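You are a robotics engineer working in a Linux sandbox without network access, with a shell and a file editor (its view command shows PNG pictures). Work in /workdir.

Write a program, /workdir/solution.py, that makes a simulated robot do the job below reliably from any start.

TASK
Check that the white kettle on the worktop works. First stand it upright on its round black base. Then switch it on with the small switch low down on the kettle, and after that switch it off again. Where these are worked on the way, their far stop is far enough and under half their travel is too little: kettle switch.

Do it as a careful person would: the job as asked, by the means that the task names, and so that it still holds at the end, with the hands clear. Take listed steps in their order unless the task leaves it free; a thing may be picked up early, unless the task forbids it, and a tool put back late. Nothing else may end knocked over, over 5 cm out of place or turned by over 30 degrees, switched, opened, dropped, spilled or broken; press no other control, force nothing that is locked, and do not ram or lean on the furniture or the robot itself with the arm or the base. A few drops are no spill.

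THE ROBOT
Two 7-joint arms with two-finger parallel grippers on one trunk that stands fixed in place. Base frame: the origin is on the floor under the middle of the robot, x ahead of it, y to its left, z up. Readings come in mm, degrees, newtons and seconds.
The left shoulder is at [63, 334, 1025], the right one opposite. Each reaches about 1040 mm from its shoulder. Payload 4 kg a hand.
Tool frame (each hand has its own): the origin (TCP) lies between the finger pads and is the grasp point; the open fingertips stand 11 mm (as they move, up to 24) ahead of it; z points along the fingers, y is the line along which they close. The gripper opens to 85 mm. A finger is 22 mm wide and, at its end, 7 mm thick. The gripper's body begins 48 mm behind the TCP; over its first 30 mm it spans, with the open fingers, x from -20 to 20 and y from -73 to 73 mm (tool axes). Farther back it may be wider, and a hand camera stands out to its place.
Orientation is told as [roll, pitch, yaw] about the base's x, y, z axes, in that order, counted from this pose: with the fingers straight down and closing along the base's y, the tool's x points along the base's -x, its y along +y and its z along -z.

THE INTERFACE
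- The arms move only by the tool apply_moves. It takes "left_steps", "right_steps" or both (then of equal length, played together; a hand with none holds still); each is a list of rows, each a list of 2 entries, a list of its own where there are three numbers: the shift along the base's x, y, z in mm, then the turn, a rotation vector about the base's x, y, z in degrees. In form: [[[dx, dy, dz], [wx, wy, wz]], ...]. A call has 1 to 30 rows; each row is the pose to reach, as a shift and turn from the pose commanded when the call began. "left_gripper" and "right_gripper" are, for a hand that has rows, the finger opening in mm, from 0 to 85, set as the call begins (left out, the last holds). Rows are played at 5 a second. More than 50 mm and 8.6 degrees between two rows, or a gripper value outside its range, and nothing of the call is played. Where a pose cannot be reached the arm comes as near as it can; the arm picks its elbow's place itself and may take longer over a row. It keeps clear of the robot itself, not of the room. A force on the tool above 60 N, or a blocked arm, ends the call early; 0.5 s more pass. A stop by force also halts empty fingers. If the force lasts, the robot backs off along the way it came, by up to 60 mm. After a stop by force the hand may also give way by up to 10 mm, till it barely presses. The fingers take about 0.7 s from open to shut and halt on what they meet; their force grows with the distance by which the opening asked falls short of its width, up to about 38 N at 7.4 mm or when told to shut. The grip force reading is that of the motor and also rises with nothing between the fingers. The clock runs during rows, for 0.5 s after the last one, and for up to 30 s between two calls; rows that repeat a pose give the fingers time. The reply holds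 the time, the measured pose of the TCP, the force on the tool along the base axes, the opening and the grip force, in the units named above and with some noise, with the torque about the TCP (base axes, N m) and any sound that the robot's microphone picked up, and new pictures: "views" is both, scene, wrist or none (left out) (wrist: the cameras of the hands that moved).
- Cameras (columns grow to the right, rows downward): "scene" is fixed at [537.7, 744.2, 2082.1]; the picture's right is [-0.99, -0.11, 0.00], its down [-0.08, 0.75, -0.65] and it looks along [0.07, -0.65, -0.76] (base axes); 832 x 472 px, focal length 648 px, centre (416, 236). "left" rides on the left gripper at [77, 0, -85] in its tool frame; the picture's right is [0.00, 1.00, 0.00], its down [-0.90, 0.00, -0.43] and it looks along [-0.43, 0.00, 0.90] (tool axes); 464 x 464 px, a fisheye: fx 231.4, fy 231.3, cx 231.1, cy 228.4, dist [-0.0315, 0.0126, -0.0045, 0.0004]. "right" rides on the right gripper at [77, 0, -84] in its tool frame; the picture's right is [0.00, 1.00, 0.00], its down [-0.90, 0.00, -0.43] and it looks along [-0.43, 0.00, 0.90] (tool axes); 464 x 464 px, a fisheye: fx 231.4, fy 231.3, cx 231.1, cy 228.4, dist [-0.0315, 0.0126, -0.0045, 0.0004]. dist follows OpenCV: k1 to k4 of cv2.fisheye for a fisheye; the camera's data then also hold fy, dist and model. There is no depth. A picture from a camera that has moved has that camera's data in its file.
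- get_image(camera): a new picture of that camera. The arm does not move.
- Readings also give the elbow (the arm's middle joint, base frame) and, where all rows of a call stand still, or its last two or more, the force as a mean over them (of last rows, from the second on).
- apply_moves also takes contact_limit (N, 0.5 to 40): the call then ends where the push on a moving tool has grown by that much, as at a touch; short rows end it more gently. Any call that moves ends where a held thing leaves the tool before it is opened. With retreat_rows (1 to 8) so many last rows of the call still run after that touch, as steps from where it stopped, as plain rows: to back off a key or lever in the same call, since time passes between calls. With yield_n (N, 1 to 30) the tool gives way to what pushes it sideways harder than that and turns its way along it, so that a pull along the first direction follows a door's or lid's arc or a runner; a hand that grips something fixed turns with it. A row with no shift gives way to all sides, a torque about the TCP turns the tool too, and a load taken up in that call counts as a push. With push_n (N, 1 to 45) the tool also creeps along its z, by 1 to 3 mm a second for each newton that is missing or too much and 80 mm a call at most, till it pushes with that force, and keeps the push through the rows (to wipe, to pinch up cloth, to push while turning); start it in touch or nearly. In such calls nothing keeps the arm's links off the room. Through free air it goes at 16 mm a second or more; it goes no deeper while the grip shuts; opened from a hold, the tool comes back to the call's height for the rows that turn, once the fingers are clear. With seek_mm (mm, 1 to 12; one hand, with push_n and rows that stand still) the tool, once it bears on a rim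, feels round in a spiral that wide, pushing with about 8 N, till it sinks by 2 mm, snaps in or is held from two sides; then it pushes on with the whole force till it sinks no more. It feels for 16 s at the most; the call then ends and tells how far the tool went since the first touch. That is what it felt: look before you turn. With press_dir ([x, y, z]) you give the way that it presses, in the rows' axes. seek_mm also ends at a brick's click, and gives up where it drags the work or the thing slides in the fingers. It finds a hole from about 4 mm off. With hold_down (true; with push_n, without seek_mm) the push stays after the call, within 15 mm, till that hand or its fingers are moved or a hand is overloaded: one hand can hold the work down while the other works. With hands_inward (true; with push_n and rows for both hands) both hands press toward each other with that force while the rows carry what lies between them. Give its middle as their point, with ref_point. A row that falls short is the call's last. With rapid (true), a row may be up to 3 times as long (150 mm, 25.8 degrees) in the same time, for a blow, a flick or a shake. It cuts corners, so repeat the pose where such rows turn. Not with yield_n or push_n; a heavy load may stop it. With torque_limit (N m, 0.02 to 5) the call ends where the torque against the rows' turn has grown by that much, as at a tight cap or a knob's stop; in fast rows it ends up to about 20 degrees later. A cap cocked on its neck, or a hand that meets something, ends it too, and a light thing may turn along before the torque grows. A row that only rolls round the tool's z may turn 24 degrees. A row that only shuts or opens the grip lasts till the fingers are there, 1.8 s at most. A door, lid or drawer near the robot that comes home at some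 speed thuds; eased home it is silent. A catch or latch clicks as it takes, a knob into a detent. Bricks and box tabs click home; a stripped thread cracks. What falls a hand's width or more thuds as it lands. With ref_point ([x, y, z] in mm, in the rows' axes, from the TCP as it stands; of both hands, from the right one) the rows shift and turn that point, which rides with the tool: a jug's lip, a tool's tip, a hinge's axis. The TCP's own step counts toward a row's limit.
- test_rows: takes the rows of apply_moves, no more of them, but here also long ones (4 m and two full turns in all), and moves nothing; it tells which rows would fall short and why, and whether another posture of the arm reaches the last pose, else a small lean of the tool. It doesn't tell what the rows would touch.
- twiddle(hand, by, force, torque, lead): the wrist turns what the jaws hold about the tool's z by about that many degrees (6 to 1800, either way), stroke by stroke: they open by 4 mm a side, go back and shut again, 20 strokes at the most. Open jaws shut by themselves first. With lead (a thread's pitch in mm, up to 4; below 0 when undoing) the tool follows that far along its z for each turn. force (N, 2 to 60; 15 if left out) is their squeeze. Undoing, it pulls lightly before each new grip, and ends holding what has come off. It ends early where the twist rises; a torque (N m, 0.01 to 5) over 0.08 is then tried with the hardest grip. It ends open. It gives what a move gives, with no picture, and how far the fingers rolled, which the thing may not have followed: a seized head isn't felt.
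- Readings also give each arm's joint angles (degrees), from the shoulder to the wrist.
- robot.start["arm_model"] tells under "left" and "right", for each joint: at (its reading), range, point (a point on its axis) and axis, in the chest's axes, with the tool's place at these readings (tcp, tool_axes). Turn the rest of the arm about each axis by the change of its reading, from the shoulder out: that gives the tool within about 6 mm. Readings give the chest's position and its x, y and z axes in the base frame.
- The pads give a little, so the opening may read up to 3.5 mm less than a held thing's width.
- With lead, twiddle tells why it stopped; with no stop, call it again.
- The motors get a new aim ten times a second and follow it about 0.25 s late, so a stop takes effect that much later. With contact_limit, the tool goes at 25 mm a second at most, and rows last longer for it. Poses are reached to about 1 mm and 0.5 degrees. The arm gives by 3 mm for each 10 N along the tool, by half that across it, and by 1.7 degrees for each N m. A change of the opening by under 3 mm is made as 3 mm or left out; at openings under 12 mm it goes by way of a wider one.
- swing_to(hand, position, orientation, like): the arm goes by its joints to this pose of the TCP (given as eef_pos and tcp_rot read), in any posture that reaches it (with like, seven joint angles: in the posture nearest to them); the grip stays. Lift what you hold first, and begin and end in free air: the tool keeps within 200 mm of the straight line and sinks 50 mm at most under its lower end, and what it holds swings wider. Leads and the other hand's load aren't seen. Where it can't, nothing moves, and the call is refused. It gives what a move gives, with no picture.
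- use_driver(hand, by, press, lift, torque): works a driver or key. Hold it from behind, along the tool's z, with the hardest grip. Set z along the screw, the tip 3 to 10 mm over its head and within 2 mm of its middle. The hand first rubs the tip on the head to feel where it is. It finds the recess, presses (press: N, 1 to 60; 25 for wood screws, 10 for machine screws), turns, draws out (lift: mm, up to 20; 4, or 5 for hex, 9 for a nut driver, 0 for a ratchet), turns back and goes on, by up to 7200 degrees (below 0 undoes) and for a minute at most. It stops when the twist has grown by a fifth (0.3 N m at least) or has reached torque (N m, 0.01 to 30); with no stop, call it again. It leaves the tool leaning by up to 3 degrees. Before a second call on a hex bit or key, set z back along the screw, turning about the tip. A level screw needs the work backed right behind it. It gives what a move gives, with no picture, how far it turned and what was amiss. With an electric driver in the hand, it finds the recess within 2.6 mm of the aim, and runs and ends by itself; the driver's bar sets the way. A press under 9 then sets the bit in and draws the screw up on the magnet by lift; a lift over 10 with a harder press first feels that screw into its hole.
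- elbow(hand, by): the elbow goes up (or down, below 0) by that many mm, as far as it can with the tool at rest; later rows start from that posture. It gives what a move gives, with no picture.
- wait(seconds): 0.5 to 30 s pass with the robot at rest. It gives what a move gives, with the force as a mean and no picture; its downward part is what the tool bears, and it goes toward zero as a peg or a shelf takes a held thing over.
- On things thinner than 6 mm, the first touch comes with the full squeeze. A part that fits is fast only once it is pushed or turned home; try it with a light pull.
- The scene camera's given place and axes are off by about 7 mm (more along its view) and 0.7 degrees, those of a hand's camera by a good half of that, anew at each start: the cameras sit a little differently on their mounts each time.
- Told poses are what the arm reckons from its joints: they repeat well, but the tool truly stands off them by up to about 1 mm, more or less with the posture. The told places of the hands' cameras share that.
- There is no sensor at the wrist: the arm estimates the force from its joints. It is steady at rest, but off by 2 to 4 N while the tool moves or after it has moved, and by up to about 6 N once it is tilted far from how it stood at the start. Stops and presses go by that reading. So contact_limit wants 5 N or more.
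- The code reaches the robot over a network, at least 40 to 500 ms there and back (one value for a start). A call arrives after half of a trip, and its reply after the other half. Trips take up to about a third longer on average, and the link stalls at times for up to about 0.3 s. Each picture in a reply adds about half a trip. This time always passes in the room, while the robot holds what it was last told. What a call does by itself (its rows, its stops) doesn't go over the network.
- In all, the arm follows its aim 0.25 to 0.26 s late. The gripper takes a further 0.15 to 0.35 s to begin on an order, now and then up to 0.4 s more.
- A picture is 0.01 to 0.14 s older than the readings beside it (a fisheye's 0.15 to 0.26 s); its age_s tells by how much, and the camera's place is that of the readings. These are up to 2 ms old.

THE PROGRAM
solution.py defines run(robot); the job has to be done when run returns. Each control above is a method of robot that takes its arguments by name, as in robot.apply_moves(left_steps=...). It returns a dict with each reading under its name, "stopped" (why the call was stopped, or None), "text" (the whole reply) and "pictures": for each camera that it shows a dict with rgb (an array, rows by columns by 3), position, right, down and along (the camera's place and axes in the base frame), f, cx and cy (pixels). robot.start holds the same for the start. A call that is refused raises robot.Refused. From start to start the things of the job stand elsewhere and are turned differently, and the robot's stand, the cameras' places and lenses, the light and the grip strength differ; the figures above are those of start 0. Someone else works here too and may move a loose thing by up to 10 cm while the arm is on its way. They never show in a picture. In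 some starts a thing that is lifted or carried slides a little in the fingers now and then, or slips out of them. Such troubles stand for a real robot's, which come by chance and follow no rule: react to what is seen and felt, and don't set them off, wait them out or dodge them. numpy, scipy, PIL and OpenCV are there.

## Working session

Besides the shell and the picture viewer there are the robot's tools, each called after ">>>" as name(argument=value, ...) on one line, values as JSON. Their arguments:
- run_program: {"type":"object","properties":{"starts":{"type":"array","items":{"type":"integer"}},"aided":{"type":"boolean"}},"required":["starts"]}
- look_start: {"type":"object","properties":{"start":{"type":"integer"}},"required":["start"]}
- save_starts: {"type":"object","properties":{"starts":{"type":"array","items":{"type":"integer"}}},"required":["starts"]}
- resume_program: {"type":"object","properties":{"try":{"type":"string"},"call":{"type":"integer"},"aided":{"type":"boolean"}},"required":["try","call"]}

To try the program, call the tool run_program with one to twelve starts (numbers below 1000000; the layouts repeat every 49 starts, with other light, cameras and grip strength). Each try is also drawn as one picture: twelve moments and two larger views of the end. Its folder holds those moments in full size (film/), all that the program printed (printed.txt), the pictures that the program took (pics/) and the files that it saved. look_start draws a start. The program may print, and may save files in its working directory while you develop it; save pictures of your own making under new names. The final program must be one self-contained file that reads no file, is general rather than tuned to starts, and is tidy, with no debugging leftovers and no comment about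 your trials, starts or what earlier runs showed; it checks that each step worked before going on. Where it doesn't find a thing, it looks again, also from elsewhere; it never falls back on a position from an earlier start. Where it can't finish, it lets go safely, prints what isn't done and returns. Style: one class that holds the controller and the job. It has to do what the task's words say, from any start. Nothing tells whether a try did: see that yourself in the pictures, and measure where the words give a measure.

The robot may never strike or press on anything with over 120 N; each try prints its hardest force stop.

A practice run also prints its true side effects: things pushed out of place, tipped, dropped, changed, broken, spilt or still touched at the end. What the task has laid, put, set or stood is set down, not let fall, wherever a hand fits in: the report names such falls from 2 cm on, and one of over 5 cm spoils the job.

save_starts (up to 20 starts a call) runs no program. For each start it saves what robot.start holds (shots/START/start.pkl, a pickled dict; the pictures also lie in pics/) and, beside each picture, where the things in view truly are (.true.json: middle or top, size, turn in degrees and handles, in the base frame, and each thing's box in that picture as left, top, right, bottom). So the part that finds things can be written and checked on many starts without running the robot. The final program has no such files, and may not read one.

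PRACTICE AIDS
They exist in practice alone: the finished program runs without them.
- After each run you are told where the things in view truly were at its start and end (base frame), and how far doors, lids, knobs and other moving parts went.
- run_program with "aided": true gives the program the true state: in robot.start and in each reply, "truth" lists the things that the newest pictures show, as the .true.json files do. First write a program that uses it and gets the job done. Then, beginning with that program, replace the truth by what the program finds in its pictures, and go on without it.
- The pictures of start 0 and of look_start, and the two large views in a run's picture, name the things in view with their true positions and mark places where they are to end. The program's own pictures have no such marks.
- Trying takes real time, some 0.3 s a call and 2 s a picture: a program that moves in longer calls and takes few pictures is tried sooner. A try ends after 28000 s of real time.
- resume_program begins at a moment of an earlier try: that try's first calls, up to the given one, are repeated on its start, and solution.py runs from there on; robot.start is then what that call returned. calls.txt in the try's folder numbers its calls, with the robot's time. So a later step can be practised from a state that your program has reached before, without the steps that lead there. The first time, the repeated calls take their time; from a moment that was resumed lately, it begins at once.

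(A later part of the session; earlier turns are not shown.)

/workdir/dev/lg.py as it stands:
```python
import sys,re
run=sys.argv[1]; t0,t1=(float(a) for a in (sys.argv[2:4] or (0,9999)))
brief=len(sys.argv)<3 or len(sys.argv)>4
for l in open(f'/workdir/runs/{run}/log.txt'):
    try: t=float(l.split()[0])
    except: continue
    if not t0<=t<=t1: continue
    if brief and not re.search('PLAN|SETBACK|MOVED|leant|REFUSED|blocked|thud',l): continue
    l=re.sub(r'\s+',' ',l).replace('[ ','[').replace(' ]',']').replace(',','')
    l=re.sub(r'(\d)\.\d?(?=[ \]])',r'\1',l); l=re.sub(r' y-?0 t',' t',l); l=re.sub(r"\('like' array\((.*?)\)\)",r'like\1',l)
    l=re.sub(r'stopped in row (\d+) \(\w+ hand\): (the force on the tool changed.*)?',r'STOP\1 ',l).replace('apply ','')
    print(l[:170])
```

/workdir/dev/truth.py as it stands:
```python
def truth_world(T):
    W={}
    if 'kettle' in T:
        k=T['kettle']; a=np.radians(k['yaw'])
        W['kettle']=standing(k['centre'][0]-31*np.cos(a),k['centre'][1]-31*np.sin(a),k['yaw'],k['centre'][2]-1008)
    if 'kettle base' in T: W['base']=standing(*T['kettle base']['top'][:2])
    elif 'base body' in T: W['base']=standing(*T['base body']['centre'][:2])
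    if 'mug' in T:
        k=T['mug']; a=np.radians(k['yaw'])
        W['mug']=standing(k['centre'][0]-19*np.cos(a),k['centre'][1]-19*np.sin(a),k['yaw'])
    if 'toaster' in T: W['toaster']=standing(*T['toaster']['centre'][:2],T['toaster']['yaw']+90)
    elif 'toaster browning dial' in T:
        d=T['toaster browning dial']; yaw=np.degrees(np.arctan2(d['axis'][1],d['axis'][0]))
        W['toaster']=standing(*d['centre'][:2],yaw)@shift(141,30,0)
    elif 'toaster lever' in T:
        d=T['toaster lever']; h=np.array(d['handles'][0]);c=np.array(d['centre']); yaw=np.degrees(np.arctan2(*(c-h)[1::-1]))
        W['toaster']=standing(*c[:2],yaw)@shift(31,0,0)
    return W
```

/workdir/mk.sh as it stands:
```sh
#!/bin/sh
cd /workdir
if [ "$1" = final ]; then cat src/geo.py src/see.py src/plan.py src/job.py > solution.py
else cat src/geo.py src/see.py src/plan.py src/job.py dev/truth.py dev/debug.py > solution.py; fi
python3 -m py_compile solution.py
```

>>> run_program(starts=[23,1983,1977,2003,2006,1968,1991,2000], aided=true)

```text
start 23: the program ran to its end; ended at 314 s after 198 calls; force stops 0; side effects: none; picture: runs/043_start23/film.png
truly, at the start (base frame, mm): kettle middle [607.0, -85.0, 1008.0], turned 109.0 degrees; kettle base top [990.0, -76.0, 927.0], turned -2.0 degrees; kettle switch middle [691.0, -30.0, 932.0], turned to -0.0 degrees (shut 0.0, open 14.0); kettle lid middle [616.0, -111.0, 1109.0], turned to -0.0 degrees (shut 0.0, open 82.0); mug middle [680.0, 140.0, 957.0], turned 153.0 degrees
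truly, at the end (base frame, mm): kettle middle [970.0, -99.0, 1024.0], turned -136.0 degrees; kettle switch middle [885.0, -47.0, 948.0], turned to 0.0 degrees (shut 0.0, open 14.0); kettle lid middle [990.0, -80.0, 1125.0], turned to -0.0 degrees (shut 0.0, open 82.0); mug middle [680.0, 140.0, 957.0], turned 153.0 degrees; kettle base plug middle [1123.0, -166.0, 1080.0], turned -97.0 degrees; kettle base cord middle [988.0, -148.0, 952.0]; kettle base middle [990.0, -76.0, 921.0], turned 88.0 degrees; toaster browning dial middle [708.0, -387.0, 948.0], turned to 100.0 degrees (shut 0.0, open 250.0); toaster lever middle [820.0, -371.0, 1036.0], slid to -0.0 (shut 0.0, open 76.0)
truly, parts that move: kettle switch turns from 0 (shut) to 14 (open) degrees: -0 at the start, -0 to 14 on the way, 0 at the end; kettle lid turns from 0 (shut) to 82 (open) degrees: -0 at the start, -0 to -0 on the way, -0 at the end; toaster browning dial turns from 0 (shut) to 250 (open) degrees: 100 at the start, 100 to 100 on the way, 100 at the end; toaster lever slides from 0 (shut) to 76 (open) mm: -0 at the start, -0 to -0 on the way, -0 at the end; top pantry unit drawer slides from 0 (shut) to 475 (open) mm: 0 at the start, 0 to 0 on the way, 0 at the end; toaster cancel button slides from 0 (shut) to 2 (open) mm: -0 at the start, -0 to -0 on the way, -0 at the end
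Setback: the kettle has slid in the fingers
The kettle stands on its base and has been switched on and off.

start 1983: the program ran to its end; ended at 279 s after 162 calls; force stops 0; side effects: none; picture: runs/043_start1983/film.png
truly, at the start (base frame, mm): kettle middle [607.0, -85.0, 1008.0], turned 109.0 degrees; kettle base top [990.0, -76.0, 927.0], turned -2.0 degrees; kettle switch middle [691.0, -30.0, 932.0], turned to -0.0 degrees (shut 0.0, open 14.0); kettle lid middle [616.0, -111.0, 1109.0], turned to -0.0 degrees (shut 0.0, open 82.0); mug middle [680.0, 140.0, 957.0], turned 153.0 degrees
truly, at the end (base frame, mm): kettle middle [967.0, -100.0, 1024.0], turned -135.0 degrees; kettle switch middle [882.0, -48.0, 948.0], turned to 0.0 degrees (shut 0.0, open 14.0); kettle lid middle [987.0, -81.0, 1125.0], turned to -0.0 degrees (shut 0.0, open 82.0); mug middle [680.0, 140.0, 957.0], turned 153.0 degrees; kettle base plug middle [1123.0, -166.0, 1080.0], turned -97.0 degrees; kettle base cord middle [988.0, -148.0, 952.0]; kettle base middle [990.0, -76.0, 921.0], turned 88.0 degrees; toaster browning dial middle [708.0, -387.0, 948.0], turned to 100.0 degrees (shut 0.0, open 250.0); toaster lever middle [820.0, -371.0, 1036.0], slid to -0.0 (shut 0.0, open 76.0)
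truly, parts that move: kettle switch turns from 0 (shut) to 14 (open) degrees: -0 at the start, -0 to 14 on the way, 0 at the end; kettle lid turns from 0 (shut) to 82 (open) degrees: -0 at the start, -0 to -0 on the way, -0 at the end; toaster browning dial turns from 0 (shut) to 250 (open) degrees: 100 at the start, 100 to 100 on the way, 100 at the end; toaster lever slides from 0 (shut) to 76 (open) mm: -0 at the start, -0 to -0 on the way, -0 at the end; top pantry unit drawer slides from 0 (shut) to 475 (open) mm: 0 at the start, 0 to 0 on the way, 0 at the end; toaster cancel button slides from 0 (shut) to 2 (open) mm: -0 at the start, -0 to -0 on the way, -0 at the end
The kettle stands on its base and has been switched on and off.

start 1977: the program ran to its end; ended at 240 s after 128 calls; force stops 0; side effects: none; picture: runs/043_start1977/film.png
truly, at the start (base frame, mm): kettle middle [723.0, -78.0, 1008.0], turned 88.0 degrees; kettle base top [978.0, -95.0, 927.0], turned -22.0 degrees; kettle switch middle [820.0, -56.0, 932.0], turned to -0.0 degrees (shut 0.0, open 14.0); kettle lid middle [722.0, -106.0, 1109.0], turned to -0.0 degrees (shut 0.0, open 82.0); mug middle [638.0, 112.0, 957.0], turned 156.0 degrees; toaster browning dial middle [689.0, -414.0, 948.0], turned to 100.0 degrees (shut 0.0, open 250.0)
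truly, at the end (base frame, mm): kettle middle [948.0, -105.0, 1024.0], turned -166.0 degrees; kettle switch middle [902.0, -17.0, 948.0], turned to 0.0 degrees (shut 0.0, open 14.0); kettle lid middle [975.0, -99.0, 1125.0], turned to -0.0 degrees (shut 0.0, open 82.0); kettle base plug middle [1094.0, -174.0, 1080.0], turned -94.0 degrees; mug middle [638.0, 112.0, 957.0], turned 156.0 degrees; kettle base cord middle [1035.0, -70.0, 953.0]; kettle base middle [978.0, -95.0, 921.0], turned 68.0 degrees; toaster browning dial middle [689.0, -414.0, 948.0], turned to 100.0 degrees (shut 0.0, open 250.0); toaster lever middle [801.0, -392.0, 1036.0], slid to -0.0 (shut 0.0, open 76.0)
truly, parts that move: kettle switch turns from 0 (shut) to 14 (open) degrees: -0 at the start, -0 to 14 on the way, 0 at the end; kettle lid turns from 0 (shut) to 82 (open) degrees: -0 at the start, -0 to -0 on the way, -0 at the end; toaster browning dial turns from 0 (shut) to 250 (open) degrees: 100 at the start, 100 to 100 on the way, 100 at the end; toaster lever slides from 0 (shut) to 76 (open) mm: -0 at the start, -0 to -0 on the way, -0 at the end; toaster cancel button slides from 0 (shut) to 2 (open) mm: -0 at the start, -0 to -0 on the way, -0 at the end; top pantry unit drawer slides from 0 (shut) to 475 (open) mm: 0 at the start, 0 to 0 on the way, 0 at the end; second pantry unit drawer slides from 0 (shut) to 475 (open) mm: 0 at the start, 0 to 0 on the way, 0 at the end
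The kettle stands on its base and has been switched on and off.

start 2003: the program ran to its end; ended at 232 s after 146 calls; force stops 0; side effects: none; picture: runs/043_start2003/film.png
truly, at the start (base frame, mm): kettle middle [626.0, 491.0, 1008.0], turned 29.0 degrees; kettle base top [853.0, 227.0, 931.0], turned -44.0 degrees; kettle switch middle [694.0, 418.0, 932.0], turned to -0.0 degrees (shut 0.0, open 14.0); toaster lever middle [562.0, 168.0, 1036.0], slid to -0.0 (shut 0.0, open 76.0); toaster middle [586.0, 148.0, 1005.0], turned -131.0 degrees; toaster plug middle [713.0, -79.0, 1080.0], turned -131.0 degrees; kettle lid middle [602.0, 477.0, 1109.0], turned to -0.0 degrees (shut 0.0, open 82.0); toaster browning dial middle [460.0, 217.0, 948.0], turned to 100.0 degrees (shut 0.0, open 250.0); toaster cord middle [710.0, -31.0, 944.0]
truly, at the end (base frame, mm): kettle middle [818.0, 224.0, 1027.0], turned 174.0 degrees; kettle switch middle [806.0, 326.0, 955.0], turned to 0.0 degrees (shut 0.0, open 14.0); kettle lid middle [844.0, 216.0, 1128.0], turned to -0.0 degrees (shut 0.0, open 82.0); kettle base plug middle [928.0, 171.0, 1080.0], turned -131.0 degrees; toaster lever middle [562.0, 168.0, 1036.0], slid to -0.0 (shut 0.0, open 76.0); toaster plug middle [713.0, -79.0, 1080.0], turned -131.0 degrees; toaster middle [586.0, 148.0, 1005.0], turned -131.0 degrees; kettle base middle [853.0, 228.0, 925.0], turned 48.0 degrees; kettle base cord middle [906.0, 238.0, 938.0]
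truly, parts that move: kettle switch turns from 0 (shut) to 14 (open) degrees: -0 at the start, -0 to 14 on the way, 0 at the end; toaster lever slides from 0 (shut) to 76 (open) mm: -0 at the start, -0 to -0 on the way, -0 at the end; kettle lid turns from 0 (shut) to 82 (open) degrees: -0 at the start, -0 to -0 on the way, -0 at the end; toaster browning dial turns from 0 (shut) to 250 (open) degrees: 100 at the start, 100 to 100 on the way, 100 at the end; top pantry unit drawer slides from 0 (shut) to 475 (open) mm: 0 at the start, 0 to 0 on the way, 0 at the end; toaster cancel button slides from 0 (shut) to 2 (open) mm: -0 at the start, -0 to -0 on the way, -0 at the end
The kettle stands on its base and has been switched on and off.

start 2006: the program ran to its end; ended at 243 s after 147 calls; force stops 0; side effects: none; picture: runs/043_start2006/film.png
truly, at the start (base frame, mm): kettle middle [592.0, -119.0, 1008.0], turned 5.0 degrees; kettle base top [864.0, 23.0, 927.0], turned -122.0 degrees; kettle switch middle [625.0, -213.0, 932.0], turned to -0.0 degrees (shut 0.0, open 14.0); kettle lid middle [564.0, -121.0, 1109.0], turned to -0.0 degrees (shut 0.0, open 82.0); mug middle [615.0, 101.0, 957.0], turned 162.0 degrees; toaster browning dial middle [722.0, -416.0, 948.0], turned to 100.0 degrees (shut 0.0, open 250.0)
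truly, at the end (base frame, mm): kettle middle [859.0, -10.0, 1024.0], turned -89.0 degrees; kettle switch middle [763.0, -37.0, 948.0], turned to 0.0 degrees (shut 0.0, open 14.0); kettle lid middle [859.0, 18.0, 1125.0], turned to -0.0 degrees (shut 0.0, open 82.0); mug middle [615.0, 101.0, 957.0], turned 162.0 degrees; toaster lever middle [831.0, -382.0, 1036.0], slid to -0.0 (shut 0.0, open 76.0); kettle base middle [864.0, 23.0, 921.0], turned -31.0 degrees; toaster cancel button middle [724.0, -355.0, 948.0], slid to -0.0 (shut 0.0, open 2.0)
truly, parts that move: kettle switch turns from 0 (shut) to 14 (open) degrees: -0 at the start, -0 to 14 on the way, 0 at the end; kettle lid turns from 0 (shut) to 82 (open) degrees: -0 at the start, -0 to -0 on the way, -0 at the end; toaster browning dial turns from 0 (shut) to 250 (open) degrees: 100 at the start, 100 to 100 on the way, 100 at the end; toaster lever slides from 0 (shut) to 76 (open) mm: -0 at the start, -0 to -0 on the way, -0 at the end; top pantry unit drawer slides from 0 (shut) to 475 (open) mm: 0 at the start, 0 to 0 on the way, 0 at the end; toaster cancel button slides from 0 (shut) to 2 (open) mm: -0 at the start, -0 to -0 on the way, -0 at the end; second pantry unit drawer slides from 0 (shut) to 475 (open) mm: 0 at the start, 0 to 0 on the way, 0 at the end
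The kettle stands on its base and has been switched on and off.

start 1968: the program ran to its end; ended at 154 s after 105 calls; force stops 0; side effects: none; picture: runs/043_start1968/film.png
truly, at the start (base frame, mm): kettle middle [612.0, -80.0, 1008.0], turned -96.0 degrees; kettle base top [856.0, -42.0, 927.0], turned -149.0 degrees; kettle switch middle [513.0, -92.0, 932.0], turned to -0.0 degrees (shut 0.0, open 14.0); kettle lid middle [615.0, -52.0, 1109.0], turned to -0.0 degrees (shut 0.0, open 82.0); mug middle [616.0, 196.0, 957.0], turned 164.0 degrees; toaster browning dial middle [741.0, -317.0, 948.0], turned to 100.0 degrees (shut 0.0, open 250.0)
truly, at the end (base frame, mm): kettle middle [830.0, -59.0, 1024.0], turned -147.0 degrees; kettle switch middle [757.0, 8.0, 948.0], turned to 0.0 degrees (shut 0.0, open 14.0); kettle lid middle [854.0, -44.0, 1125.0], turned to -0.0 degrees (shut 0.0, open 82.0); mug middle [616.0, 196.0, 957.0], turned 164.0 degrees; kettle base middle [856.0, -42.0, 921.0], turned -59.0 degrees; toaster browning dial middle [741.0, -317.0, 948.0], turned to 100.0 degrees (shut 0.0, open 250.0); toaster lever middle [849.0, -280.0, 1036.0], slid to -0.0 (shut 0.0, open 76.0)
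truly, parts that move: kettle switch turns from 0 (shut) to 14 (open) degrees: -0 at the start, -0 to 14 on the way, 0 at the end; kettle lid turns from 0 (shut) to 82 (open) degrees: -0 at the start, -0 to -0 on the way, -0 at the end; toaster browning dial turns from 0 (shut) to 250 (open) degrees: 100 at the start, 100 to 100 on the way, 100 at the end; toaster lever slides from 0 (shut) to 76 (open) mm: -0 at the start, -0 to -0 on the way, -0 at the end; top pantry unit drawer slides from 0 (shut) to 475 (open) mm: 0 at the start, 0 to 0 on the way, 0 at the end; toaster cancel button slides from 0 (shut) to 2 (open) mm: -0 at the start, -0 to -0 on the way, -0 at the end; second pantry unit drawer slides from 0 (shut) to 475 (open) mm: 0 at the start, 0 to 0 on the way, 0 at the end
The kettle stands on its base and has been switched on and off.

start 1991: the program ran to its end; ended at 326 s after 170 calls; force stops 0; side effects: none; picture: runs/043_start1991/film.png
truly, at the start (base frame, mm): kettle middle [557.0, 47.0, 1008.0], turned 29.0 degrees; kettle base top [895.0, 372.0, 927.0], turned 107.0 degrees; kettle switch middle [625.0, -26.0, 932.0], turned to -0.0 degrees (shut 0.0, open 14.0); kettle lid middle [532.0, 34.0, 1109.0], turned to -0.0 degrees (shut 0.0, open 82.0); mug middle [571.0, 245.0, 957.0], turned 161.0 degrees; toaster browning dial middle [676.0, -273.0, 948.0], turned to 100.0 degrees (shut 0.0, open 250.0)
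truly, at the end (base frame, mm): kettle middle [864.0, 369.0, 1024.0], turned -172.0 degrees; kettle switch middle [826.0, 461.0, 948.0], turned to 0.0 degrees (shut 0.0, open 14.0); kettle lid middle [891.0, 373.0, 1125.0], turned to -0.0 degrees (shut 0.0, open 82.0); tap spout middle [899.0, 741.0, 1182.0], turned to 0.0 degrees (shut 0.0, open 60.0); toaster browning dial middle [676.0, -273.0, 948.0], turned to 100.0 degrees (shut 0.0, open 250.0); toaster lever middle [784.0, -240.0, 1036.0], slid to -0.0 (shut 0.0, open 76.0); kettle base middle [895.0, 372.0, 921.0], turned -163.0 degrees; tap lever middle [979.0, 683.0, 982.0], turned to -0.0 degrees (shut 0.0, open 40.0)
truly, parts that move: kettle switch turns from 0 (shut) to 14 (open) degrees: -0 at the start, -0 to 14 on the way, 0 at the end; kettle lid turns from 0 (shut) to 82 (open) degrees: -0 at the start, -0 to -0 on the way, -0 at the end; toaster browning dial turns from 0 (shut) to 250 (open) degrees: 100 at the start, 100 to 100 on the way, 100 at the end; toaster lever slides from 0 (shut) to 76 (open) mm: -0 at the start, -0 to -0 on the way, -0 at the end; toaster cancel button slides from 0 (shut) to 2 (open) mm: -0 at the start, -0 to -0 on the way, -0 at the end; top pantry unit drawer slides from 0 (shut) to 475 (open) mm: 0 at the start, 0 to 0 on the way, 0 at the end; tap lever turns from 0 (shut) to 40 (open) degrees: -0 at the start, -0 to -0 on the way, -0 at the end; tap spout turns from 0 (shut) to 60 (open) degrees: 0 at the start, 0 to 0 on the way, 0 at the end
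The kettle stands on its base and has been switched on and off.

start 2000: the program ran to its end; ended at 292 s after 161 calls; force stops 0; side effects: none; picture: runs/043_start2000/film.png
truly, at the start (base frame, mm): kettle middle [547.0, -178.0, 1008.0], turned -11.0 degrees; kettle base top [827.0, -19.0, 927.0], turned 138.0 degrees; kettle switch middle [553.0, -277.0, 932.0], turned to -0.0 degrees (shut 0.0, open 14.0); kettle lid middle [520.0, -172.0, 1109.0], turned to -0.0 degrees (shut 0.0, open 82.0); mug middle [600.0, 152.0, 957.0], turned 157.0 degrees; kettle base middle [827.0, -19.0, 921.0], turned -132.0 degrees
truly, at the end (base frame, mm): kettle middle [796.0, -15.0, 1024.0], turned 169.0 degrees; kettle switch middle [792.0, 85.0, 948.0], turned to 0.0 degrees (shut 0.0, open 14.0); kettle lid middle [824.0, -21.0, 1125.0], turned to -0.0 degrees (shut 0.0, open 82.0); mug middle [600.0, 152.0, 957.0], turned 157.0 degrees; toaster lever middle [777.0, -347.0, 1036.0], slid to -0.0 (shut 0.0, open 76.0); toaster browning dial middle [666.0, -372.0, 948.0], turned to 100.0 degrees (shut 0.0, open 250.0); kettle base middle [827.0, -19.0, 921.0], turned -132.0 degrees
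truly, parts that move: kettle switch turns from 0 (shut) to 14 (open) degrees: -0 at the start, -0 to 14 on the way, 0 at the end; kettle lid turns from 0 (shut) to 82 (open) degrees: -0 at the start, -0 to -0 on the way, -0 at the end; toaster lever slides from 0 (shut) to 76 (open) mm: -0 at the start, -0 to -0 on the way, -0 at the end; toaster browning dial turns from 0 (shut) to 250 (open) degrees: 100 at the start, 100 to 100 on the way, 100 at the end; top pantry unit drawer slides from 0 (shut) to 475 (open) mm: 0 at the start, 0 to 0 on the way, 0 at the end; toaster cancel button slides from 0 (shut) to 2 (open) mm: -0 at the start, -0 to -0 on the way, -0 at the end
Setback: the kettle has slid in the fingers
The kettle stands on its base and has been switched on and off.
```

```bash
cd /workdir && python3 dev/sum.py 043; for s in 23 2000; do t=$(grep SETBACK runs/043_start$s/log.txt | head -1 | awk '{print int($1)}'); python3 dev/lg.py 043_start$s $((t-22)) $((t+14)) | cut -c1-150; echo; done; grep -c 'spot mug' runs/043*/log.txt
```

```text
23(23) 12 r turn 120 | 60 r carry | 100 !the kettle has slid in the fingers | 131 r carry | 218 r turn 40 | 252 l switch ref5 off3 z2 t0.2 DONE
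1968(8) 10 r carry | 88 l switch ref4 off1 z2 t0.4 DONE
1977(17) 18 r turn 130 | 69 r carry | 165 l switch  off3 z0 t0.3 DONE
1983(23) 13 r turn 130 | 64 r carry | 172 r turn 40 | 211 l switch ref2 off1 z-0 t0.3 DONE
1991(31) 12 l turn 102 | 65 l turn -20 | 113 l carry | 253 l switch ref2 off3 z0 t0.2 DONE
2000(40) 10 r turn 160 | 62 l carry | 103 !the kettle has slid in the fingers | 135 r carry | 222 l switch  off1 z-0 t0.2 DONE
2003(43) 13 l turn 100 | 53 l carry | 132 l turn 50 | 174 l switch  off4 z4 t2.7 DONE
2006(46) 12 r turn -108 | 55 r carry | 143 r turn 40 | 184 r switch  off5 z0 t0.3 DONE
 85 r 9 [528 -216 1069] F [0 -0 -2] g 49 q [-64 52 -60 138 60 -48 14] s43 
 85 LOOK7 k q0.87 [622 -123 911] y-135 t0 err[0 -0 1 -0] ; b q0.79 [989 -77 911] t0 err[-0 -1 1 0] tt0 0.1s 
 87 swing r 0 [528 -216 1069] F [1 -0 -3] g 49 q [-69 65 -76 138 44 -33 33] s63 
 89 swing r 0 [528 -216 1069] F [0 -1 -4] g 49 q [-70 76 -86 138 24 -26 58] s77 
 92 r 3 [560 -185 1069] F [-1 -1 -1] g 49 q [-62 74 -84 134 22 -29 57] s74 
 93 r 3 [560 -185 1069] F [-0 -1 -2] g 22 q [-62 74 -84 134 22 -29 57] s74 
 95 r 2 [562 -186 1091] F [0 -1 -16] g 22 q [-63 69 -87 133 19 -28 54] s72 t95 
 95 LOOK8 k q0.77 [623 -125 933] y-136 t0 err[-0 -1 1 -0] ; b q0.77 [989 -76 911] t0 err[-1 -0 1 0] tt1 0.1s 
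 98 swing r 0 [562 -187 1091] F [0 -1 -17] g 22 q [-63 74 -92 133 4 -26 71] s79 t125 like[-64 76 -96 135 -4 -26 79] 
 99 r 2 [586 -183 1091] F [0 0 -15] g 22 q [-61 77 -91 129 7 -23 70] s81 t119 
 100 r 2 [610 -180 1095] F [-0 -0 -7] g 24 q [-58 80 -92 125 3 -22 77] s84 t113 
 100 SETBACK RuntimeError: the kettle has slid in the fingers 
 101 r 1 [609 -178 1095] F [-0 -2 -6] g 24 q [-58 78 -92 126 2 -24 76] s83 t114 
 102 r 16 [609 -178 1089] F [-0 -0 -9] g 24 q [-58 78 -91 125 2 -23 76] s82 t114 STOP4 
 102 LOOK9 k q0.79 [661 -121 915] y-135 t2 err[-2 -1 0 0] ; b q0.78 [989 -77 911] t0 err[-0 -1 1 0] tt3 0.2s 
 105 r 3 [609 -178 1091] F [-0 -1 -0] g 49 q [-58 78 -92 125 2 -23 76] s82 
 108 r 3 [576 -209 1087] F [0 1 -2] g 49 q [-66 79 -92 130 3 -20 76] s83 
 108 LOOK10 k q0.86 [663 -120 911] y-134 t0 err[-0 0 1 -0] ; b q0.78 [989 -77 911] t0 err[-0 -1 1 0] tt0 0.2s 

 83 swing l 0 [402 -103 1290] F [0 0 -2] g 85 q [3 23 -91 117 -58 -75 65] s-31 
 83 LOOK6 k q0.92 [515 -172 910] y149 t0 err[0 -0 0 -0] ; b q0.86 [826 -21 910] t0 err[-0 -2 0 0] tt0 0.1s 
 83 spot mug [615 150] 160 true (array([617 145]) np.float64(157.0)) 
 94 l 9 [402 -104 1067] F [1 0 -0] g 50 q [39 45 -49 136 -40 -105 31] s-33 
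 94 LOOK7 k q0.91 [515 -172 910] y149 t0 err[0 -0 0 -0] ; b q0.88 [826 -20 910] t0 err[-0 -1 0 0] tt0 0.1s 
 98 l 3 [441 -126 1068] F [0 1 -2] g 50 q [36 46 -46 130 -34 -98 34] s-31 
 99 l 3 [440 -126 1068] F [-0 0 -1] g 22 q [36 45 -47 130 -35 -97 34] s-31 
 101 l 2 [441 -127 1088] F [0 0 -15] g 22 q [33 41 -50 129 -38 -91 37] s-31 t36 
 101 LOOK8 k q0.88 [512 -171 930] y148 t1 err[-2 0 -0 -0] ; b q0.87 [826 -20 909] t0 err[-0 -1 -0 0] tt1 0.1s 
 103 l 3 [473 -138 1096] F [-1 2 -6] g 24 q [32 43 -46 124 -32 -91 37] s-30 t36 
 103 SETBACK RuntimeError: the kettle has slid in the fingers 
 104 l 1 [474 -138 1094] F [0 2 -3] g 24 q [32 43 -46 125 -32 -89 37] s-30 t36 
 106 l 17 [473 -139 1088] F [1 0 -7] g 24 q [31 43 -47 125 -32 -89 37] s-31 t37 STOP3 
 106 LOOK9 k q0.87 [538 -178 914] y148 t3 err[-4 1 -1 -0] ; b q0.87 [826 -20 910] t0 err[-0 -1 0 0] tt3 0.2s 
 109 l 3 [473 -139 1091] F [-0 1 0] g 50 q [30 42 -48 124 -33 -87 38] s-30 
 111 l 4 [435 -116 1091] F [1 0 -1] g 50 q [34 40 -49 131 -37 -93 35] s-30 
 111 LOOK10 k q0.92 [541 -179 910] y149 t0 err[-0 -0 0 -0] ; b q0.88 [826 -20 910] t0 err[-0 -1 0 0] tt0 0.2s 

runs/043_start1968/log.txt:1
runs/043_start1977/log.txt:8
runs/043_start1983/log.txt:11
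runs/043_start1991/log.txt:14
runs/043_start2000/log.txt:10
runs/043_start2003/log.txt:4
runs/043_start2006/log.txt:2
runs/043_start23/log.txt:2
```

```bash
cd /workdir && ./mk.sh final && awk 'length>120{print FILENAME": "FNR}' solution.py; wc -l solution.py; python3 -m pyflakes solution.py 2>/dev/null; grep -nE "truth|pickle|open\(" solution.py; cp solution.py out/final_044.py
```

```text
1566 solution.py
```

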